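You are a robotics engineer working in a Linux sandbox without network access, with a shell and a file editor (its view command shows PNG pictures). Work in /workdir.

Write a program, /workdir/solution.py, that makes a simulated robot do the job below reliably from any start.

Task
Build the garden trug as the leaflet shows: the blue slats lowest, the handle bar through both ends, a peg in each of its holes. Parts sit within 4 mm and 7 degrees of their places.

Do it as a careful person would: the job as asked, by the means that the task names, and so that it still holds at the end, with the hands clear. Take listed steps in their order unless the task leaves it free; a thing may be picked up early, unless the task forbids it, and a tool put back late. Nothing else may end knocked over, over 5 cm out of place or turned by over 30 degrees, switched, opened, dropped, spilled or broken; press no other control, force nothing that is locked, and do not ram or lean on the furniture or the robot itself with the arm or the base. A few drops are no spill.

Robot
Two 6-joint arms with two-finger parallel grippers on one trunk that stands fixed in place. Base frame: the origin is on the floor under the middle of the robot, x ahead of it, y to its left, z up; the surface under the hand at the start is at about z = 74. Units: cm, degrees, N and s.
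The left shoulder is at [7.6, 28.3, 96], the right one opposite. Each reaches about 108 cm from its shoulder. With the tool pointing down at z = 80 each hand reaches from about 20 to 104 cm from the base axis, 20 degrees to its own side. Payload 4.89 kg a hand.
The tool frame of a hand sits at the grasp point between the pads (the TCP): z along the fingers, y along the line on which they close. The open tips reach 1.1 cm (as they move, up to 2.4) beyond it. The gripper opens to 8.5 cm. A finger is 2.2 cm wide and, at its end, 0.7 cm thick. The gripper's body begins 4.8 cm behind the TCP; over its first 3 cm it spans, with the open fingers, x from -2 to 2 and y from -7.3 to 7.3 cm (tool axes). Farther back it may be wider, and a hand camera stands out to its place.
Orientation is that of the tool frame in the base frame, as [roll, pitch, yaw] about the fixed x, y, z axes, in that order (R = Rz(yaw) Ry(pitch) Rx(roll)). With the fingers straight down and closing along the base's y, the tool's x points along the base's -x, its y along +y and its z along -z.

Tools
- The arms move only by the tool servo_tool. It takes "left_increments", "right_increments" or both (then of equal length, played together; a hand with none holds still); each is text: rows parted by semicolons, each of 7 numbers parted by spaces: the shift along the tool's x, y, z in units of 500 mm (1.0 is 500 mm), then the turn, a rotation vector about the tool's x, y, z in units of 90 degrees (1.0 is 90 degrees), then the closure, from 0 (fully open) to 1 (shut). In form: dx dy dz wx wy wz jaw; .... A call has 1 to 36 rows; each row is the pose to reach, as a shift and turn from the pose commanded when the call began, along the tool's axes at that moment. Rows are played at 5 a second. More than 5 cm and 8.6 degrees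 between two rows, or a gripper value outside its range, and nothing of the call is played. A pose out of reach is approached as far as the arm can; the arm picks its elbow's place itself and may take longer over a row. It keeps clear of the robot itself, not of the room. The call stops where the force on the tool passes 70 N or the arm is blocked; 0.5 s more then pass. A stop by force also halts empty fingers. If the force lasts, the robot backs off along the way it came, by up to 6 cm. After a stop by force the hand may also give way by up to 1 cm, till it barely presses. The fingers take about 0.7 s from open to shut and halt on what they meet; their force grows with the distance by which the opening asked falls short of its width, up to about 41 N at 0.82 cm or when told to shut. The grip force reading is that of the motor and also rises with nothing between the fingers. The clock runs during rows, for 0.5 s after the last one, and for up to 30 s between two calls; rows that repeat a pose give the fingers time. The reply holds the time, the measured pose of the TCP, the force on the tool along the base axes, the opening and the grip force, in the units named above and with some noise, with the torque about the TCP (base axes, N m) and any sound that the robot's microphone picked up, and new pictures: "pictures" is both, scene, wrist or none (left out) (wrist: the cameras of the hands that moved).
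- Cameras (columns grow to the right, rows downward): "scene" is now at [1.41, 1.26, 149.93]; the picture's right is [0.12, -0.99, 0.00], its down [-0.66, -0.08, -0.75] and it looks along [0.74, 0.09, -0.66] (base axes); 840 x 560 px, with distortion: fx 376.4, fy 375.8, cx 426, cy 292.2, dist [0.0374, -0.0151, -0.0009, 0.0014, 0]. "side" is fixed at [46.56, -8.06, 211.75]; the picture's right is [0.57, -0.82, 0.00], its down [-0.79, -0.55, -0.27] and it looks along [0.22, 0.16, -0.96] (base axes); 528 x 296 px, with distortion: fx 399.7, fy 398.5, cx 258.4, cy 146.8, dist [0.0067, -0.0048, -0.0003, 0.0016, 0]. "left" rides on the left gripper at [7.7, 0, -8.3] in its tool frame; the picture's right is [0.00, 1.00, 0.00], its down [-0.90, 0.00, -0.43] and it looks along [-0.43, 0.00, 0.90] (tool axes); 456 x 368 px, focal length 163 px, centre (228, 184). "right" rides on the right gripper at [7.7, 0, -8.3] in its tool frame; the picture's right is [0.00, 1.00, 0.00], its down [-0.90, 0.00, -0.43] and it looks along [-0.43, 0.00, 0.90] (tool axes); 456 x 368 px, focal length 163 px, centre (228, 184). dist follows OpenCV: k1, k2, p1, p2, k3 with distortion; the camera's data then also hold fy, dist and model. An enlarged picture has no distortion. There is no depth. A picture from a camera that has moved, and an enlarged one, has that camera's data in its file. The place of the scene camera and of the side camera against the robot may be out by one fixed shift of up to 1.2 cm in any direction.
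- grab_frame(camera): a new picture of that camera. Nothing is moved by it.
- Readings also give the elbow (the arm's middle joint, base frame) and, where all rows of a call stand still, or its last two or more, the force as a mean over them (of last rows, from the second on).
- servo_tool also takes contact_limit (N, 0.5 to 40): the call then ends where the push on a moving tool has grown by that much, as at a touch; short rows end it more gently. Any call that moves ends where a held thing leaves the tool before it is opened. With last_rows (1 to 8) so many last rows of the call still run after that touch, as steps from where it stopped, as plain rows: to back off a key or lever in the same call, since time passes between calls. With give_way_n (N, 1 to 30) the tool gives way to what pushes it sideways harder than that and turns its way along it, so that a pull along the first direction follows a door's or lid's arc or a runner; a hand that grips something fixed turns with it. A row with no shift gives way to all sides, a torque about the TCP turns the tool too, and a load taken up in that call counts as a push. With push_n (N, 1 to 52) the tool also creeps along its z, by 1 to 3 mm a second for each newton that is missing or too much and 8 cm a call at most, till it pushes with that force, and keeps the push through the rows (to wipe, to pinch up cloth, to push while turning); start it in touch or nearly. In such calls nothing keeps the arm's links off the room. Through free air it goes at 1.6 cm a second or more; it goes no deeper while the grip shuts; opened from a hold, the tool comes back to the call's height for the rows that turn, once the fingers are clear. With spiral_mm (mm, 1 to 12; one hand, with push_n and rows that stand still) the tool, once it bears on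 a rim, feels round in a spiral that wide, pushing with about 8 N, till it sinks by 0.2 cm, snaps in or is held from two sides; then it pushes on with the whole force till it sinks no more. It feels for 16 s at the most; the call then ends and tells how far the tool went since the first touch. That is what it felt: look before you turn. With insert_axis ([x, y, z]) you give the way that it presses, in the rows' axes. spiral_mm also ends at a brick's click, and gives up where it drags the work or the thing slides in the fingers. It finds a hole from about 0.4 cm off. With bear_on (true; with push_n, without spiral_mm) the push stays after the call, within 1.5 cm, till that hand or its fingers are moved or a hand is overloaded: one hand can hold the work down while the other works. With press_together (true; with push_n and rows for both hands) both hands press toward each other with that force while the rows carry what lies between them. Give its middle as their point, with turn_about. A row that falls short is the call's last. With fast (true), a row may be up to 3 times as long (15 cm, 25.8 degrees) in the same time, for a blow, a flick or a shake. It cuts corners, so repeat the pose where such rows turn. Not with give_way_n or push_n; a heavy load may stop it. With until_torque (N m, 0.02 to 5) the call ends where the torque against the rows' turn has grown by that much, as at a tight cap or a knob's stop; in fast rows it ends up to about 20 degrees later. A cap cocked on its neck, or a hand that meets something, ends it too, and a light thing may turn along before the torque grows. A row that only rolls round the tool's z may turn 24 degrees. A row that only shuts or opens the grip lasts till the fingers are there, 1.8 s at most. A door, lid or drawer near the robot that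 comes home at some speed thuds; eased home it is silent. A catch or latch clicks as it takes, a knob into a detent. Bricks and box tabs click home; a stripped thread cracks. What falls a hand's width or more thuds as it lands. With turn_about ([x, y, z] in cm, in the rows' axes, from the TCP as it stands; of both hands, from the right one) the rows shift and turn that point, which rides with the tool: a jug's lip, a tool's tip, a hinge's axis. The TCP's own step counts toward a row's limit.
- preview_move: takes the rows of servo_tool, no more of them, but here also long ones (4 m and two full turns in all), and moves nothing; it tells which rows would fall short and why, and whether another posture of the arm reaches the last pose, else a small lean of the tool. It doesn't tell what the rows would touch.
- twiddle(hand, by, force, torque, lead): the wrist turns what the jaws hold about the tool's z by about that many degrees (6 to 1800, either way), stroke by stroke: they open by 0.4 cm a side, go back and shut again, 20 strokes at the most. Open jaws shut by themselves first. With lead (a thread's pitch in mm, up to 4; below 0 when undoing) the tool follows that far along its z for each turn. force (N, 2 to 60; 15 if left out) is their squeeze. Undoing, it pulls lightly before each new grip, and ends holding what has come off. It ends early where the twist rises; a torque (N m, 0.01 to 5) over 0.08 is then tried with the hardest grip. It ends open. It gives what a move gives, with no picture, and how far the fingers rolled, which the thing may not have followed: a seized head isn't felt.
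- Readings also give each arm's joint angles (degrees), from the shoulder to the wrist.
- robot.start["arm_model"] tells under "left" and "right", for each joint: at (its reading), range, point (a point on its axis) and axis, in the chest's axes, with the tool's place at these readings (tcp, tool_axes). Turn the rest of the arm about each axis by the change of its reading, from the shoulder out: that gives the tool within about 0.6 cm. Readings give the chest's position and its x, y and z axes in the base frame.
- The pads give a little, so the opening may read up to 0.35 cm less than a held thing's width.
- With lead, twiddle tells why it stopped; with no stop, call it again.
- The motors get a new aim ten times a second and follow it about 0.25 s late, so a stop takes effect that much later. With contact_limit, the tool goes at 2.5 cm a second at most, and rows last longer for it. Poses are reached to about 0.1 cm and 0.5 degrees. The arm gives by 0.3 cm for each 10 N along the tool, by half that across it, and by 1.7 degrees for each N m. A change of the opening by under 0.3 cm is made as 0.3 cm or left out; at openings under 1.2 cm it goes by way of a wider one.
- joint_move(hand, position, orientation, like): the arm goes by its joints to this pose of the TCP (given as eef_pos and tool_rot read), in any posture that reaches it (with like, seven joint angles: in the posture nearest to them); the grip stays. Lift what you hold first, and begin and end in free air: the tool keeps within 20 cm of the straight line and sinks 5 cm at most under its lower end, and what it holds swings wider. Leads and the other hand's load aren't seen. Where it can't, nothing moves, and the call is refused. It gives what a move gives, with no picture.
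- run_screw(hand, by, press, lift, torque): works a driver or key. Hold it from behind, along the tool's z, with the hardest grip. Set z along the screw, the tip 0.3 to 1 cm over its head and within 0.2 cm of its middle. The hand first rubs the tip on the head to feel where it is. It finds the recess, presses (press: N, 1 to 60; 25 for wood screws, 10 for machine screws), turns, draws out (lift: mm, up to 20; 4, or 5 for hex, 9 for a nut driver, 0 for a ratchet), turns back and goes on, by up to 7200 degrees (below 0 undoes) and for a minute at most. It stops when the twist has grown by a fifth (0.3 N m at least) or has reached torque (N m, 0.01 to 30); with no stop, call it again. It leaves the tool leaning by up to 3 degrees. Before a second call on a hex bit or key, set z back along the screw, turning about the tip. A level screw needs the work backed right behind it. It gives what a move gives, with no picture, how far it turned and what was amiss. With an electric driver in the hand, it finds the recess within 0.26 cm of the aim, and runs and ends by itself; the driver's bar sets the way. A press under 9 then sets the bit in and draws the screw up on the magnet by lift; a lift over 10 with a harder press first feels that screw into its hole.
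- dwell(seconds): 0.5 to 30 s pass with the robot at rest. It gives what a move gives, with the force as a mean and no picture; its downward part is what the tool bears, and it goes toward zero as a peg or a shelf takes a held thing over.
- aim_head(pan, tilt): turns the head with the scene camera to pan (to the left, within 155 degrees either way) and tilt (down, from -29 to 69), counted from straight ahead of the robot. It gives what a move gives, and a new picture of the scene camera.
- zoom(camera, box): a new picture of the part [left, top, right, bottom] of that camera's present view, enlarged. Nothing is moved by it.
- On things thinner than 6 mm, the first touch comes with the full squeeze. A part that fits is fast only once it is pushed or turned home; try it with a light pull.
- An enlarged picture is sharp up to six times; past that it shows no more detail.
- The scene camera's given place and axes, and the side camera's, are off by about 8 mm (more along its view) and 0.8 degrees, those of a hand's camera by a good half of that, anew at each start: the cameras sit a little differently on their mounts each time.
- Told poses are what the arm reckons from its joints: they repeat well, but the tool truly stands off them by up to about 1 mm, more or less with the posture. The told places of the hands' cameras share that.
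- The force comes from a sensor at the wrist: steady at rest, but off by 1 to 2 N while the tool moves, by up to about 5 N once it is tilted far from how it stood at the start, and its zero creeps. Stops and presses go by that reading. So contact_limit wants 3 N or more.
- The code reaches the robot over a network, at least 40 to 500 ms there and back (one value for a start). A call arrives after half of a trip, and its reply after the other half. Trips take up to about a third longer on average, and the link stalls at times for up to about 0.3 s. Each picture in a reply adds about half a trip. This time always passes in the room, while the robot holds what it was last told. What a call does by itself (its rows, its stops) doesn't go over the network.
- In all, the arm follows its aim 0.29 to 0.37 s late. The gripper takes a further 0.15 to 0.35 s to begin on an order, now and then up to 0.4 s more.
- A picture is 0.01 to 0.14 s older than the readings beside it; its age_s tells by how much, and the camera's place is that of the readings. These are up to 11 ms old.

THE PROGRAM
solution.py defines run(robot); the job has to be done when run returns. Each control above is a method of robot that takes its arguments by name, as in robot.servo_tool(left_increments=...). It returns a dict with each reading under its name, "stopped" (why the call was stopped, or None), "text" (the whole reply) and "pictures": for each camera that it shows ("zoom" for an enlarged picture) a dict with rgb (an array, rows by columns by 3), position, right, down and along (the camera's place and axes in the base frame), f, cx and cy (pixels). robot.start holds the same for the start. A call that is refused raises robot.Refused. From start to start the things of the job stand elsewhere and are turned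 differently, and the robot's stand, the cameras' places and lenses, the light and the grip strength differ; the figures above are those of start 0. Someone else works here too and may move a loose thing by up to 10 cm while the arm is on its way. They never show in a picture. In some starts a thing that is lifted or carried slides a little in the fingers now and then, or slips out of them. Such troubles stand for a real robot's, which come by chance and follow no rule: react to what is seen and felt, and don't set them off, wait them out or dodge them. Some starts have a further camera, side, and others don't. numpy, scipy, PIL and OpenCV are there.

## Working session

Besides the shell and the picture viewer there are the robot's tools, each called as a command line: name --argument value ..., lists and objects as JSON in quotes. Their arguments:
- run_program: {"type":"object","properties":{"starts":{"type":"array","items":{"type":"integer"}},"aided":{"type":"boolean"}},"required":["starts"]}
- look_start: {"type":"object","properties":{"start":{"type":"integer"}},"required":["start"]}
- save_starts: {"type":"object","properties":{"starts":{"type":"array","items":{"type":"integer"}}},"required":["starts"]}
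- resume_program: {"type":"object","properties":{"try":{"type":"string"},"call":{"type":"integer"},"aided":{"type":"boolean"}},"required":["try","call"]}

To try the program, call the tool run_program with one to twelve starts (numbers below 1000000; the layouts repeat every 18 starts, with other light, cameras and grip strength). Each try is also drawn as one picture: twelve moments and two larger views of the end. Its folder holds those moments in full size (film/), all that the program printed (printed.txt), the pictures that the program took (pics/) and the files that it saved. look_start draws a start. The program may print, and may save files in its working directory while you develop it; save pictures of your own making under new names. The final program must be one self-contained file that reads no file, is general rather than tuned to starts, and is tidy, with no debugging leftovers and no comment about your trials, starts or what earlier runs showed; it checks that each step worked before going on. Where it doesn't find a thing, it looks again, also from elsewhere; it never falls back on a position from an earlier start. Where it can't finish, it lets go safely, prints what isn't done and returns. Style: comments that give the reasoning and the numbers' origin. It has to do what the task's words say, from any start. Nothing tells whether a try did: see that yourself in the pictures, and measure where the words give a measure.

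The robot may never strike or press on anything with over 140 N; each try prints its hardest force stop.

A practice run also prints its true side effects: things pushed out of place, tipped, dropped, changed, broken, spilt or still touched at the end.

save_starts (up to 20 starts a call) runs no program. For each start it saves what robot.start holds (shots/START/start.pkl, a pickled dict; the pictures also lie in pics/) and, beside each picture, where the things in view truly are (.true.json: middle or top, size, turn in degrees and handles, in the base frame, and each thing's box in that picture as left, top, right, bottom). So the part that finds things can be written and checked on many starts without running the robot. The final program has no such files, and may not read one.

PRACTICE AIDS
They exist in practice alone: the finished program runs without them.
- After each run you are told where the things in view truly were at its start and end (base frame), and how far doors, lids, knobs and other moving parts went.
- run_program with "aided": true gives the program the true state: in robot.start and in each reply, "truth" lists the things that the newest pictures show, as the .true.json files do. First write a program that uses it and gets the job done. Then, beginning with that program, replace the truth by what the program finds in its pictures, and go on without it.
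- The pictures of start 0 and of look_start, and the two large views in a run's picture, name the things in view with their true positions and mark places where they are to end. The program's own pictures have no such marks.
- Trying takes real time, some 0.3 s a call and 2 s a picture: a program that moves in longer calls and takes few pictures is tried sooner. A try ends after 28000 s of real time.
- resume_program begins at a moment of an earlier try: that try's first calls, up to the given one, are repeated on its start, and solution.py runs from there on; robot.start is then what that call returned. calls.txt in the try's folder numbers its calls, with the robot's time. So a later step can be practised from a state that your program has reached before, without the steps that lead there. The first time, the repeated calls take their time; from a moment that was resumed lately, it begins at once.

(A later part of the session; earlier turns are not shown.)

```bash
cd /workdir; wc -l src/*.py; cat src/h_job.py
```

```text
   340 src/a_geometry.py
   159 src/b_body.py
   453 src/c_vision.py
   156 src/d_arms.py
   217 src/e_room.py
   370 src/f_sight.py
   390 src/g_plan.py
   385 src/h_job.py
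  2470 total


# --------------------------------------------------------------------------------------------
# The job
# --------------------------------------------------------------------------------------------

# About so many mishaps are put right before the job is given up; grave ones weigh more.
PATIENCE = 24
# A real grip is never quite the planned one, so it may fall short of the plan's margins.
GRIP_SLACK = 0.35


class Job:
    def __init__(self, robot):
        self.rig = Rig(robot)
        self.room = Room(self.rig)
        self.sight = Sight(self.rig, self.room)
        self.frame = frame = self.sight.frame
        self.bar = next(part for part in self.sight.parts if part.shape is BAR)
        rows = ("a blue slat in its groove", BLUE_SLAT), ("a plain slat on a blue one", PLAIN_SLAT)
        self.stages = [[slat_place(name, shape, frame, side, row) for side in (-1, 1)]
                       for row, (name, shape) in enumerate(rows)]
        self.stages += [[bar_place(frame)], [peg_place(self.bar, end) for end in (-1, 1)]]
        self.ready = self.inspected = False
        # The place being filled, and how often that was tried with the present hold.
        self.target, self.tries = None, 0
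        # How many grips in a row have failed.
        self.misses, self.patience = 0, PATIENCE

    # ---- taking and giving

    def approach(self, arm, T, hold):
        self.rig.set_opening(arm, hold.opening)
        try:
            self.room.go(arm, backed(T, HOVER))
        except Trouble:
            self.room.snags.append(T)
            raise

    def close_on(self, arm, part, hold):
        """From above the part, go down and grip it; if that fails, come back up empty."""
        rig, T = self.rig, part.pose @ hold.tool
        rig.move(arm, [backed(T, HOVER - 1)], 1.0)
        if rig.move(arm, [T], 0.6, contact_limit=4.0) and apart(arm.pose, T)[0] > 0.3:
            fault = f"the fingers met something on the way down to the {part.name}"
        else:
            rig.set_opening(arm, 0)
            # The pads give by up to 0.35 cm. In a rough hold the part may turn as they close.
            least = EMPTY if hold.use == "shift" else hold.width - 0.45
            if least < arm.opening < hold.width + 0.3:
                arm.hold(part)
                arm.use, self.tries = hold.use, 0
                return
            fault = f"the fingers shut to {arm.opening} cm on the {part.name}"
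        self.room.snags.append(T)
        self.let_go(arm, hold.opening)
        raise Trouble(fault)

    def let_go(self, arm, opening=None):
        arm.load = None
        self.rig.set_opening(arm, opening or arm.opening + 2 * LEAVING + 0.05)
        self.rig.move(arm, [backed(arm.aim, 4)], 1.0)

    def reach_for(self, arm, part, hold, twin):
        """Bring the hand over the part, and make sure that all is still as it was."""
        rig, sight = self.rig, self.sight
        part.pose = twin
        self.approach(arm, twin @ hold.tool, hold)
        if not sight.check_frame([rig.look(None, self.frame.corners, 4.0)]):
            raise Trouble("the frame has been moved")
        views = [rig.look(arm, part.corners), rig.look(None, part.corners, 4.0)]
        if not sight.confirm(part, views) or differ(part.shape, part.pose, twin) > 1:
            sight.lose(part)
            raise Trouble(f"the {part.name} is not where it was")
        part.pose = nearest_twin(part.shape, part.pose, twin)

    def take(self, arm, part, hold, twin, lift):
        self.reach_for(arm, part, hold, twin)
        try:
            self.close_on(arm, part, hold)
        except Trouble:
            self.misses += 1
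            self.sight.lose(part)
            raise
        self.misses = 0
        # Out of the trug, a slat has to come up all the way between the walls.
        for _ in range(4 if lift else 0):
            self.rig.move(arm, [raised(arm.aim, HOVER)], 1.0)
            if part.gap(self.frame, 0.5) >= 0.5:
                break

    def slide(self, thing, arm, start, end):
        """Come down with the shut fingers, stroke the thing along, and come up again."""
        rig = self.rig
        self.patience -= 2
        if not rig.move(arm, [start], 0.6, contact_limit=4.0):
            if thing.shape is PEG:
                rig.move(arm, [end], 0.5, contact_limit=4.0)
            else:
                # The pads have to press harder than the thing weighs; the first rows are for that.
                rig.play(arm, [start] * 10 + arm.linkage.glide(start, end, 0.5, 5),
                         push_n=15.0 if thing is self.frame else 5.0)
            thing.pose = end @ inv(start) @ thing.pose
        rig.move(arm, [backed(arm.aim, HOVER)], 1.0)

    def free(self, part, arm, start, end):
        """Slide a part into the open. It may turn or roll on the way, so it is then looked for."""
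        self.reach_for(arm, part, Hold(inv(part.pose) @ start, 0, play=0), part.pose)
        self.slide(part, arm, start, end)
        self.sight.lose(part)
        self.misses = 0

    def fetch_frame(self, planner):
        """Draw the frame nearer, by its floor."""
        rig, sight, frame = self.rig, self.sight, self.frame
        stroke = planner.fetching(frame, [part for part in sight.parts if part.seat is not None])
        if not stroke:
            raise Trouble("the frame stands out of reach", weight=6)
        arm, start, end = stroke
        self.approach(arm, start, Hold(None, 0, play=0))
        self.slide(frame, arm, start, end)
        sight.follow_frame()
        sight.check_frame([rig.look(camera, frame.corners, 4.0) for camera in (arm, None)])

    def pass_on(self, giver, T, twin, hold):
        """Take the load to the meeting and give it into the other hand."""
        rig, part, taker = self.rig, giver.load, self.rig.other(giver)
        part.pose = part.pose @ twin
        giver.hold(part)
        self.room.go(giver, T)
        self.approach(taker, part.pose @ hold.tool, hold)
        views = [rig.look(camera, part.corners) for camera in (taker, giver, None)]
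        self.sight.find_in_hand(giver, views)
        self.close_on(taker, part, hold)
        self.let_go(giver)

    def set_down(self, arm, T):
        """Put the load down with the tool at T or, without a T, on whatever is right below it."""
        part = arm.load
        if T is None:
            T = raised(arm.aim, self.room.level - part.corners[:, 2].min())
        else:
            self.room.go(arm, raised(T, 3))
        self.rig.move(arm, [T], 0.4, contact_limit=3.0)
        self.let_go(arm)
        self.sight.lose(part)

    # ---- putting in

    def watch(self, arm, place, hold, way, before=()):
        """Post the other hand where its camera sees the part go in, across the head's gaze and
        clear of the arm, also at the poses that it takes before."""
        host, part = place.host.pose, Thing("part", place.shape, None)
        poses = [host @ station @ hold.tool for station in (*way.poses[1::-1], *way.poses[2:])]
        stances = [Stance(arm.linkage, T, hold.width + 2 * LEAVING, part, inv(hold.tool))
                   for T in (*poses, backed(poses[-1], 4), *before)]
        points = put(host @ way.poses[1], place.shape.probes[::7])
        gaze = unit(points.mean(0) - self.rig.head_picture["position"])

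        def merit(direction, distance, T):
            return norm(np.cross(direction, gaze)) - distance / 40

        self.room.outlook(self.rig.other(arm), points, self.room.besides(arm.load), merit, stances)

    def views_of(self, arm, place, part):
        """The part and its place, from all three cameras."""
        in_bar = place.host is self.bar
        points = np.vstack([part.corners, put(place.pose, part.shape.corners) if in_bar
                            else self.frame.corners])
        return [self.rig.look(camera, points, 3.5 if in_bar else 1.0)
                for camera in (arm, None, self.rig.other(arm))]

    def measure(self, arm, place):
        """See the load against its host, and with that its grip."""
        sight, part, host = self.sight, arm.load, place.host
        views = self.views_of(arm, place, part)
        sight.find_in_hand(arm, views)
        things = list(dict.fromkeys((part, self.frame, host)))
        before = [thing.pose for thing in things]
        unknowns = [loose(part, HELD, arm.pads), loose(self.frame), *sight.slack(views)]
        if host is self.bar:
            # The bar can slide in the windows, but has little other play.
            unknowns.append(loose(host, (0.3, 0.05, 0.04, 0.5, 0.15, 0.15), host.pose))
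        if min(fit(views, things, unknowns, self.room.things).values()) < FAIR_FIT:
            for thing, T in zip(things, before):
                thing.pose = T
            raise Trouble(f"the {part.name} and its place do not show as they should")
        if host is self.bar:
            host.seat = inv(self.frame.pose) @ host.pose
        sight.follow_frame()
        arm.hold(part)

    def guide(self, arm, goal, key, pace=0.6):
        """Bring the load to the goal pose, with its key point exact. A chamfer that shifts the
        frame into line may stop the first push; the second is a little firmer."""
        load = arm.load
        error = Rotation.from_matrix(goal[:3, :3] @ load.pose[:3, :3].T).as_rotvec(degrees=True)
        if abs(error).max() > 0.3:
            pivot = shift(*put(load.pose, key))
            self.rig.move(arm, [pivot @ twist(np.r_[0, 0, 0, error]) @ inv(pivot) @ arm.aim], 0.5)
        # Whole steps of the arm's 1 mm lattice are carried out as they are asked.
        for limit in (4.0, 7.0):
            step = np.round(put(goal, key) - put(load.pose, key), 1)
            path = [shift(*step) @ arm.aim]
            stopped = step.any() and self.rig.move(arm, path, pace, contact_limit=limit)
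            if not stopped or norm(put(goal, key) - put(load.pose, key)) < 0.25:
                return
        raise Trouble(f"the {load.name} met something on its way in")

    def align(self, arm, place, station, key):
        """Measure and correct until the load stands at the station."""
        for _ in range(4):
            self.measure(arm, place)
            goal = place.host.pose @ station
            settled = differ(place.shape, arm.load.pose, goal) < 0.25
            self.guide(arm, goal, key)
            if settled:
                return
        raise Trouble(f"the {arm.load.name} does not come in line with its place")

    def insert(self, arm, place, way):
        part, host = arm.load, place.host
        if not way.begun:
            self.room.go(arm, host.pose @ way.poses[0] @ inv(arm.grip))
        for step, (station, key) in enumerate(zip(way.poses, way.keys)):
            if step:
                self.guide(arm, host.pose @ station, key, 0.5)
            # The bar is checked in its seat, too: the pegs need both its holes outside.
            if station is not way.poses[-1] or part is self.bar:
                self.align(arm, place, station, key)
            # If the part has swung between the pads, the hand now leans and needs other room.
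            # Its model is about 5 mm too large where that tells.
            deepest = arm.bare(host.pose @ way.poses[-1] @ inv(arm.grip))
            if not step and self.room.gap(arm, deepest, ()) < -0.5:
                raise Trouble(f"the {part.name} has shifted so that the hand has no room")
            if host is self.bar and put(station, (0, 0, -PEG_HALF))[2] < BAR_SIDE - 0.3:
                # With its tip in the bore, the peg draws the bar to the middle, where its head
                # clears the wall.
                host.seat = shift(-host.seat[0, 3]) @ host.seat
                self.sight.follow_frame()
                self.guide(arm, host.pose @ station, key, 0.3)
        self.let_go(arm)
        part.pose = nearest_twin(part.shape, place.pose, part.pose)
        if not (self.sight.confirm(part, self.views_of(arm, place, part), STEADY)
                and self.note_seat(part, place)):
            self.sight.lose(part)
            raise Trouble(f"the {part.name} does not sit in its place")

    def note_seat(self, part, place):
        """Count the place as done if the part sits there, well within the task's 4 mm and 7°."""
        T = nearest_twin(part.shape, part.pose, place.pose)
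        distance, angle = apart(T, place.pose)
        if distance < 0.3 and angle < 5:
            part.pose, part.seat, place.part = T, inv(self.frame.pose) @ T, part
        return place.part is part

    def deliver(self, arm, place):
        """Get the load on from where it is: in, to the other hand, or else back on the table.
        A hold that has failed three times is given up for a fresh one."""
        planner, part = Planner(self.room, place), arm.load
        self.tries += 1
        hold = Hold(inv(arm.grip), arm.opening, use="shift" if self.tries > 3 else arm.use)
        if hold.use != "shift":
            self.sight.check_frame([self.rig.look(None, self.frame.corners, 4.0)])
        ways = place.open_ways(part.pose)
        way = planner.way_in(arm, hold, ways, GRIP_SLACK)[1]
        if ways[0].begun and not way:
            self.guide(arm, place.host.pose @ ways[0].begun.poses[0], ways[0].keys[0])
        if way:
            self.watch(arm, place, hold, way)
            self.insert(arm, place, way)
        elif meeting := planner.meeting(arm, hold):
            self.pass_on(arm, *meeting)
        else:
            self.set_down(arm, planner.resting_pose(arm) if self.tries <= 5 else None)

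    # ---- the order of the work

    def open_places(self):
        """The places still open in the first stage that is not done, the farthest first."""
        for stage in self.stages:
            if places := [place for place in stage if place.part is None]:
                return sorted(places, key=lambda place: -place.pose[0, 3])
        return []

    def in_the_way(self, part):
        points = put(inv(self.frame.pose) @ part.pose, part.shape.probes)
        return (abs(points[:, :2]) < FRAME.half[:2]).all(1).any()

    def fit_next(self, places):
        """Find the parts for these places, and bring one of them as far as one hand can."""
        sight = self.sight
        self.room.park()
        sight.review()
        parts = [part for part in sight.parts
                 if part.shape is places[0].shape and part.seat is None]
        for part in sight.parts:
            # A part that lies unseen might be knocked over, so none stays lost for long.
            if part.pose is None and (part in parts or part.clue is not None or not self.target):
                sight.hunt(part, [place.pose for place in places if part in parts])
        parts = [part for part in parts if part.pose is not None]
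        if not parts:
            raise Trouble(f"there is nothing to be seen that makes {places[0].name}", weight=6)
        if any(self.note_seat(part, place) for part in parts for place in places):
            return
        # A part that is half in comes first, then one that has fallen into the trug.
        begun = [([part], place) for part in parts for place in places if place.begun_by(part)]
        fallen = [part for part in parts if self.in_the_way(part)]
        parts, self.target = begun[0] if begun else (fallen or parts, places[0])
        planner = Planner(self.room, self.target)
        if not (begun or fallen or planner.in_reach()):
            self.fetch_frame(planner)
            return
        cost, *plan, part = cheapest([(*planner.pick_up(part), part) for part in parts])
        # If grips keep failing, the spot is tighter than it looks.
        if (cost == np.inf or self.misses > 1) and (stroke := planner.freeing(part)):
            self.free(part, *stroke)
            return
        if cost == np.inf:
            sight.lose(part)
            raise Trouble(f"no hand can get at the {part.name}", weight=4)
        arm, hold, twin, way = plan
        if way:
            self.watch(arm, self.target, hold, way, descent(twin @ hold.tool))
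        self.take(arm, part, hold, twin, lift=not begun)
        if way:
            self.insert(arm, self.target, way)

    def inspect(self):
        """A last look at what could have been knocked out, the bar and the pegs: a part that
        does not show is looked for again."""
        self.room.park()
        views = self.sight.overview()
        self.sight.check_frame(views)
        for place in itertools.chain(*self.stages[2:]):
            if self.sight.search(place.part, views).lack(place.part.pose) > 0.45:
                self.sight.lose(place.part)
                place.part = None
        self.inspected = True

    def advance(self):
        """Do the next piece of work."""
        loaded = [arm for arm in self.rig.arms if arm.load]
        if not self.ready:
            self.room.park()
            self.sight.first_look()
            self.ready = True
        elif loaded:
            self.deliver(loaded[0], self.target)
        elif places := self.open_places():
            self.fit_next(places)
        else:
            self.inspect()

    def attempt(self, step, *arguments):
        """Take a step and report what goes wrong in it."""
        # Each step costs a little patience: passing a part back and forth has to end, too.
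        self.patience -= 0.2
        try:
            try:
                step(*arguments)
            except Dropped as drop:
                self.sight.lose(drop.thing)
                self.rig.move(drop.arm, [backed(drop.arm.aim, 3)], 1.0)
                raise
        except Exception as trouble:
            print(f"Trouble: {trouble}.")
            self.patience -= getattr(trouble, "weight", 3)

    def build(self):
        places = list(itertools.chain(*self.stages))
        while self.patience > 0 and not (self.inspected and all(place.part for place in places)):
            self.attempt(self.advance)
        # Whatever is still held is put down, and the hands are taken away.
        for arm, self.tries in itertools.product(self.rig.arms, (3, 5)):
            if arm.load:
                self.attempt(self.deliver, arm, self.target)
        self.attempt(self.room.park)
        for place in places:
            if place.part is None:
                print(f"Not done: {place.name}.")


def run(robot):
    Job(robot).build()
```

```bash
cd /workdir; cat src/g_plan.py
```

```text
# --------------------------------------------------------------------------------------------
# Grips, and the ways of the parts into their places
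# --------------------------------------------------------------------------------------------

# The open fingers clear a part by this much on each side when they take it, when they take it
# in a tight spot, and when they let it go.
TAKING, TIGHT, LEAVING = 0.9, 0.35, 0.55
# The hand looks at a part from this far above its hold.
HOVER = 5.0


class Hold:
    """A way to hold a part: the tool's pose in the part's frame, and the width between the pads.

    use tells how far it gets the part: "fit" into its place, "pass" only to the other hand,
    "shift" only to another spot on the table.
    """

    def __init__(self, tool, width, cost=0.0, use="fit", play=TAKING):
        self.tool, self.width, self.cost, self.use = tool, width, cost, use
        self.opening = width + 2 * play

    def tight(self):
        return Hold(self.tool, self.width, self.cost + 4, self.use, TIGHT)


def pinch(corner, lean, width, spin=0):
    """The tool's pose with the fingertips' lower corner level with that frame's origin. It leans
    about the line on which the pads close, so that these stay flat on the part."""
    tips = corner @ shift(z=FINGER_HALF * abs(np.sin(np.radians(lean))))
    return tips @ turn("y", lean) @ turn("z", spin) @ DOWN @ shift(z=-fingertip(width))


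def slat_holds():
    # By its faces, the tips reach 2.3 cm down a slat: 3 mm short of the rack's rails.
    _, thick, wide = SLAT_HALF
    for along, lean in itertools.product(range(-8, 9, 2), range(-30, 31, 10)):
        yield Hold(pinch(shift(along, 0, wide - 2.3), lean, 2 * thick), 2 * thick,
                   abs(along) / 4 + abs(lean) / 12)
    # One that lies flat is taken by its edges, with the tips 2 mm above the table.
    for along, lean in itertools.product((0, -3.5, 3.5, -7, 7, -9.3, 9.3), (0, -12, 12, -24, 24)):
        yield Hold(pinch(turn("x", 90) @ shift(along, 0, 0.2 - thick), lean, 2 * wide), 2 * wide,
                   abs(along) / 8 + abs(lean) / 8, "pass")


def bar_holds():
    # The bar's last 3.2 cm stay outside the frame, so it is held 1.3 from its end. The tips
    # stay 3 mm above the table.
    width, depth = 2 * BAR_SIDE, 0.3 - BAR_SIDE
    for lean, spin in itertools.product((8, 15, 25), (0, 180)):
        yield Hold(pinch(shift(1.3 - BAR_HALF, 0, depth), -lean, width, spin), width,
                   abs(lean - 15) / 15)
    # With its holes turned sideways, or its end out of reach, it has to change hands.
    for roll, along, lean in itertools.product((0, 90), (0, -6, 6, -12, 12), (0, -20, 20)):
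        yield Hold(pinch(turn("x", roll) @ shift(along, 0, depth), lean, width), width,
                   abs(along) / 8 + abs(lean) / 12, "pass")


def peg_holds():
    # A peg's head ends 1.5 mm from the wall, so the fingers may take it off their middle. With
    # the steep leans the tips end 2 mm above the table when the peg lies on its side.
    head = 2 * HEAD_RADIUS
    sides = [(lean, side) for lean in (0, -15, 15, -30, 30) for side in (0, -0.5, 0.5)]
    sides += [(sign * lean, sign * (FINGER_HALF * np.cos(np.radians(lean)) - 0.6))
              for lean in (45, 55) for sign in (-1, 1)]
    for lean, side in sides:
        yield Hold(pinch(shift(side, 0, PEG_NECK + 0.45), lean, head), head,
                   abs(lean) / 20 + abs(side))
    # One that lies in a tight spot is taken by its head, its neck, its shank or its two ends.
    lying = turn("y", 90) @ shift(z=0.2 - HEAD_RADIUS)
    grips = ((1.6, 0, head), (0.4, 0, head), (-1.2, 0, 2 * SHANK_RADIUS), (0, 90, 2 * PEG_HALF))
    for rank, (along, yaw, width) in enumerate(grips):
        for lean, spin in itertools.product((0, -20, 20, -35, 35), (0, 180)):
            yield Hold(pinch(shift(z=along) @ lying @ turn("z", yaw), lean, width, spin), width,
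                       3 + rank + abs(lean) / 20, "shift")


@functools.cache
def holds(shape):
    """The holds to choose from, the best first: near the part's middle and upright."""
    found = list({BAR: bar_holds, PEG: peg_holds}.get(shape, slat_holds)())
    return sorted(found + [hold.tight() for hold in found], key=lambda hold: hold.cost)


def rough_holds(part, level):
    """Holds from straight above for a slat or bar that leans on something, by whatever edges
    stick out. They are good enough to lay it down square elsewhere."""
    length = part.pose[:3, 0]
    if part.shape is PEG or abs(length[2]) > 0.7:
        return []
    above = shift(*part.middle) @ spanned(length, np.cross(UP, length))
    section = put(inv(above), part.corners)
    width, found = np.ptp(section[:, 1]), []
    for along in np.linspace(1.4 - part.shape.half[0], part.shape.half[0] - 1.4, 7):
        depth = min(-section[:, 2].min(), 2.0, put(above, (along, 0, 0))[2] - level - 0.25)
        found += [Hold(inv(part.pose) @ pinch(above @ shift(along, 0, -depth), 0, width, spin),
                       width, 1 + abs(along) / 8, "shift") for spin in (0, 180)]
    return found + [hold.tight() for hold in found]


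def twins(shape, T):
    """The poses that look the same as T. A peg may be turned any way about its axis."""
    if shape is PEG:
        T = nearest_twin(PEG, T, turn("y", -90) if abs(T[2, 2]) < 0.9 else np.eye(4))
        return [T @ turn("z", spin) for spin in range(0, 360, 15)]
    return [T @ twin for twin in shape.turns]


def backed(T, distance):
    """The tool drawn back from a hold: upward, as far as the plane of its pads allows."""
    closing = T[:3, 1]
    return shift(*distance * unit(UP - closing * closing[2] - abs(closing[2]) * T[:3, 2])) @ T


def descent(T):
    """Poses on the hand's way down to a hold."""
    return [T, backed(T, HOVER / 2), backed(T, HOVER)]


class Way:
    """How a part goes in: its poses against the host, from free air to where it is let go.

    With each pose comes the point of the part that has to be right there, since the hand's
    attitude can only be set to a quarter of a degree. The mouth is where it gets narrow.
    """

    def __init__(self, poses, keys, mouth, cost=0.0, begun=None):
        self.poses, self.keys, self.mouth, self.cost = poses, keys, mouth, cost
        # The whole way, if this is only the rest of it.
        self.begun = begun

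    def rest_from(self, T):
        """What is left of the way for a part at T, from 1 cm back; None if it is not on it."""
        first = self.poses[0]
        direction = unit(self.poses[-1][:3, 3] - first[:3, 3])
        marks = [(P[:3, 3] - first[:3, 3]) @ direction for P in self.poses]
        gone = (T[:3, 3] - first[:3, 3]) @ direction
        distance, angle = apart(shift(*gone * direction) @ first, T)
        if not 1.5 < gone < marks[-1] + 1.5 or distance > 3 or angle > 25:
            return None
        here, ahead = shift(*(gone - 1) * direction) @ first, np.searchsorted(marks[:-1], gone - 1)
        return Way([here, *self.poses[ahead:]], [put(inv(here), self.mouth), *self.keys[ahead:]],
                   self.mouth, self.cost, self)


class Place:
    """A place in the trug: the shape that belongs there, its pose against the host, its ways in."""

    def __init__(self, name, shape, host, seat, ways):
        self.name, self.shape, self.host, self.seat, self.ways = name, shape, host, seat, ways
        self.part = None

    @property
    def pose(self):
        return self.host.pose @ self.seat

    def open_ways(self, T):
        """The ways for a part at T: if it is part way in, only the rest of that one."""
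        local = inv(self.host.pose) @ T
        begun = [rest for way in self.ways if (rest := way.rest_from(local))]
        return sorted(begun, key=lambda way: apart(way.poses[0], local)[1])[:1] or self.ways

    def begun_by(self, part):
        """Those of the part's look-alike poses in which it is on a way in already."""
        return [T for T in twins(part.shape, part.pose) if self.open_ways(T)[0].begun]


def slat_place(name, shape, frame, side, row):
    groove, half = shift(y=side * GROOVE_Y), SLAT_HALF[2]
    bottom = FLOOR + 2 * row * half
    # Above the grooves the sloping walls end at z = 13.9; the rails end at RAIL_TOP.
    halts = (14.6, RAIL_TOP + 0.7, bottom + 0.08)
    return Place(name, shape, frame, raised(groove, bottom + half), [
        Way([raised(groove, z + half) @ turn("z", spin) for z in halts],
            [(0, 0, -half)] * 3, (0, side * GROOVE_Y, RAIL_TOP)) for spin in (0, 180)])


def bar_place(frame):
    # The tip halts 1 cm before each wall. Once the bar is in the first window, the point at the
    # frame's middle is kept right, which shares an error of its direction between the two.
    tips = (-WALL_OUT - 1, WALL_IN - 1, BAR_HALF)
    return Place("the bar through both ends", BAR, frame, shift(z=WINDOW_Z), [
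        Way([side @ shift(tip - BAR_HALF, 0, WINDOW_Z) for tip in tips],
            [(BAR_HALF, 0, 0), (BAR_HALF - tips[1], 0, 0), (0, 0, 0)],
            put(side, (-WALL_OUT, 0, WINDOW_Z))) for side in (np.eye(4), turn("z", 180))])


def peg_place(bar, end):
    # The tip halts 2.7 and 0.6 cm above the bar, and 5 mm down the bore, just before the head
    # passes the wall's top. Where the fingers have no room beside the wall, they let the peg go
    # with its shank half in, and it sinks home.
    seat, shank = shift(end * BORE_X, 0, BAR_SIDE - PEG_NECK), PEG_HALF + PEG_NECK
    halts = (shank + 2.7, shank + 0.6, shank - 0.5)
    return Place("a peg in the bar", PEG, bar, seat, [
        Way([raised(seat, z) @ turn("z", spin) for z in (*halts, last)],
            [(0, 0, -PEG_HALF)] * 4, (end * BORE_X, 0, BAR_SIDE), cost)
        for last, cost in ((0.15, 0.0), (1.3, 2.0)) for spin in range(0, 360, 15)])


# --------------------------------------------------------------------------------------------
# Planning
# --------------------------------------------------------------------------------------------

# What it costs, in the terms of holds and strains, to pass a part on or to set it down first.
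PASSING, SHIFTING = 9.0, 18.0


def cheapest(options):
    return min(options, key=lambda option: option[0], default=(np.inf, None))


class Planner:
    """Chooses how a part gets to one place, with the room as it is now."""

    def __init__(self, room, place):
        self.room, self.rig, self.place, self.ways_in = room, room.rig, place, {}

    def way_in(self, arm, hold, ways=None, slack=0.0):
        """The easiest (strain, way) into the place with that hold."""
        if ways is None:
            if (arm, hold) not in self.ways_in:
                self.ways_in[arm, hold] = self.way_in(arm, hold, self.place.ways)
            return self.ways_in[arm, hold]
        best = (np.inf, None)
        for way in ways if hold.use == "fit" else ():
            if way.cost < best[0]:
                poses = [self.place.host.pose @ station @ hold.tool for station in way.poses]
                poses += [backed(poses[-1], 2), backed(poses[-1], 4)]
                strain = self.room.strain(arm, poses[::-1], hold.width + 2 * LEAVING, slack=slack)
                if strain < np.inf:
                    strain += way.cost + arm.linkage.twisting(poses[0])
                    best = cheapest([best, (strain, way)])
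        return best

    def pick_up(self, part):
        """The easiest (cost, arm, hold, pose of the part as the hold counts it, way in).

        Without a way in, the part has to be passed to the other hand or set down first.
        """
        best, poses = (np.inf,), self.place.begun_by(part) or twins(part.shape, part.pose)
        choices = [(hold, poses) for hold in holds(part.shape)]
        choices += [(hold, [part.pose]) for hold in rough_holds(part, self.room.level)]
        for (hold, poses), arm in itertools.product(choices, self.rig.arms):
            cost = hold.cost + norm(part.middle - arm.linkage.base) / 60
            for twin in poses:
                T = twin @ hold.tool
                least = cost + {"fit": 0.0, "pass": PASSING, "shift": SHIFTING}[hold.use]
                # A lying peg has to be between pads that close level.
                if least >= best[0] or T[2, 2] > -0.4 or part.shape is PEG and abs(T[2, 1]) > 0.2:
                    continue
                strain = self.room.strain(arm, descent(T), hold.opening)
                if least + strain >= best[0]:
                    continue
                ways = self.place.open_ways(twin)
                more, way = self.way_in(arm, hold, ways if ways[0].begun else None)
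                if way is None:
                    more = PASSING if any(self.partners(arm, hold)) else SHIFTING
                total = cost + strain + arm.linkage.twisting(T) + more
                best = cheapest([best, (total, arm, hold, twin, way)])
        return best

    def in_reach(self):
        return any(self.way_in(arm, hold)[1]
                   for hold in holds(self.place.shape) for arm in self.rig.arms)

    def slides(self, thing, riders):
        """(crowding, step) for the steps by which a thing can slide over what it lies on without
        meeting another. Things within 3 cm, the room that a finger needs, crowd it."""
        others = self.room.besides(thing, *riders)
        least = np.clip([thing.gap(other, 3) - 0.1 for other in others], -0.25, 0.2)
        axis = unit(thing.pose[:3, thing.shape.lengthwise] * (1, 1, 0) + 1e-6)
        for angle in range(0, 360, 15):
            for length in (0.5, 1, 1.5, 2.5, 4, 6, 8, 10, 12):
                step = length * put(turn("z", angle), axis)
                there = Thing(thing.name, thing.shape, shift(*step) @ thing.pose)
                gaps = np.array([there.gap(other, 3) for other in others])
                if (gaps < least).any() or not self.room.above_table(there.corners).all():
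                    break
                yield np.sum((3 - gaps) ** 2), step

    def stroke(self, thing, step, riders=()):
        """(arm, poses of the shut fingers before and after they slide the thing by that step)."""
        room, centre = self.room, put(thing.pose, thing.shape.pieces[0].mean(0))
        lengths = np.arange(0, 20, 0.1)[:, None]
        if thing.shape is PEG:
            # A peg would roll under the fingertips, so they push it. They come down 1.9 cm behind
            # its head, to 2 mm above the table, and touch it after about 1 cm.
            line, step = centre - lengths * unit(step), step + unit(step)
            points = [(*line[thing.distance(line) > 1.9][0, :2], room.level + 0.2)]
        else:
            # Flat things are drawn along by the pads' friction. The tips start 6 mm above them.
            lines = [centre + along * thing.pose[:3, 0] + lengths * UP for along in (0, -7, 7)]
            points = [line[thing.distance(line) > 0.6][0] for line in lines]
        for point, lean, arm, yaw in itertools.product(points, (0, -20, 20, -40, 40), self.rig.arms,
                                                       range(0, 360, 15)):
            T = pinch(shift(*point) @ turn("z", yaw) @ shift(-np.sign(lean)), lean, 0)
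            path = [shift(*share * step) @ T for share in np.linspace(0, 1, 7)]
            if (room.strain(arm, descent(T), 0) < 3 and room.strain(
                    arm, [*path, backed(path[-1], HOVER)], 0, (), (thing, *riders)) < 3):
                return arm, T, path[-1]
        return None

    def freeing(self, part):
        """A stroke that slides a part from a tight spot to where a hand can get at it, or None."""
        start = part.pose
        for _, step in sorted(self.slides(part, ()), key=lambda s: s[0] + norm(s[1]) / 6):
            if stroke := self.stroke(part, step):
                part.pose = shift(*step) @ start
                cost, part.pose = self.pick_up(part)[0], start
                if cost < np.inf:
                    return stroke
        return None

    def fetching(self, frame, riders):
        """A stroke that brings the frame, with the parts in it, nearer to the robot, or None."""
        slides = sorted(self.slides(frame, riders), key=lambda s: s[0] + s[1][0] + norm(s[1]) / 2)
        strokes = (self.stroke(frame, step, riders) for _, step in slides if step[0] < -2)
        return next(filter(None, strokes), None)

    def partners(self, giver, own):
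        """With the part in the giver's own hold: (turn by which a hold counts the part, hold) for
        each way in which the other hand can take it over, 3 cm clear, and bring it in."""
        if own.use == "shift" or self.place.shape is PEG:
            return
        taker, hand = self.rig.other(giver), Gripper.at(own.width).solids(own.tool)
        fitting = (hold for hold in holds(self.place.shape) if self.way_in(taker, hold)[1])
        for hold in itertools.islice(fitting, 25):
            for twin in self.place.shape.turns:
                tool = twin @ hold.tool
                pairs = itertools.product(hand, Gripper.at(hold.opening).solids(tool))
                if tool[:3, 2] @ own.tool[:3, 2] > -0.3 and all(a.gap(b, 4) >= 3 for a, b in pairs):
                    yield twin, hold

    def spots(self, part, heights):
        """Points over the table before the robot, the nearest to the part first. They keep the
        part's length from the table's edge, and lie where both arms reach well."""
        points = box(range(54, 80, 5), range(-20, 36, 7), np.add(heights, self.room.level))
        points = points[[self.room.above_table(point + box((-5, 5), (-19, 19), (0,))).all()
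                         for point in points]]
        return points[np.argsort(norm(points - part.middle) / 3 + norm(points - (62, 5, 70)))]

    def meeting(self, giver, held):
        """How to pass the load on: (giver's pose, turn by which the hold counts the part, hold
        of the other hand), or None. The hands meet in a V, low over the table."""
        room, part, taker, own = self.room, giver.load, self.rig.other(giver), held.tool
        for twin, hold in self.partners(giver, held):
            tool, opening = twin @ hold.tool, hold.opening
            level = swing(unit(tool[:3, 2] + own[:3, 2]), -UP)
            for spot, yaw in itertools.product(self.spots(part, (9, 15, 23)), range(0, 360, 30)):
                P = shift(*spot) @ turn("z", yaw) @ level
                poses = [P @ tool, backed(P @ tool, HOVER)]
                # The arms must not cross.
                wrists = unit(put(P @ tool, (0, 0, -20)) - put(P @ own, (0, 0, -20)))
                if (wrists @ unit(taker.linkage.base - giver.linkage.base) < 0.4
                        or min(giver.linkage.spare(P @ own), *map(taker.linkage.spare, poses)) < 3):
                    continue
                stance, leaving = giver.stance(P @ own), backed(P @ own, HOVER)
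                if (room.gap(giver, stance, ()) >= 1.5
                        and room.strain(taker, poses, opening, [giver.bare(P @ own)], [part]) < 2
                        and room.strain(giver, [leaving], giver.opening,
                                        [Stance(taker.linkage, poses[0], opening)], [part]) < 2):
                    return P @ own, twin, hold
        return None

    def resting_pose(self, arm):
        """Where to set the load down: square on the table, with room all round. A slat or bar
        runs across before the robot; a lying peg points its tip away from it."""
        part, room = arm.load, self.room
        axis = arm.grip[:3, part.shape.lengthwise]
        # The tool leans so that the part's axis is level, unless it holds a peg upright.
        upright = part.shape is PEG and abs(axis[2]) > 0.8
        lean = np.degrees(np.arctan2(axis[2], axis[0])) * (abs(axis[1]) < 0.7) + 90 * upright
        level = DOWN @ turn("y", (lean + 90) % 180 - 90)
        direction = level[:3, 0] if upright else level[:3, :3] @ axis
        wanted = (180,) if part.shape is PEG else (90, -90)
        yaws = [yaw + off - np.degrees(np.arctan2(direction[1], direction[0]))
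                for off in (0, -25, 25, -50, 50, 90, -90) for yaw in wanted]
        lowest = min(put(level @ arm.grip, part.shape.corners)[:, 2].min(),
                     put(level, Gripper.at(arm.opening).shape.corners)[:, 2].min() - 0.1)
        for margin, yaw in itertools.product((4.0, 2.0, 1.0), yaws):
            for spot in self.spots(part, (0.1,)):
                T = turn("z", yaw) @ level
                T[:3, 3] = (*(spot - put(T, arm.grip[:3, 3]))[:2], spot[2] - lowest)
                there = Thing(part.name, part.shape, T @ arm.grip)
                if (all(there.gap(thing, margin) >= margin for thing in room.besides(part))
                        and room.strain(arm, [T, raised(T, HOVER)], arm.opening + 2 * LEAVING) < 3):
                    return T
        return None
```

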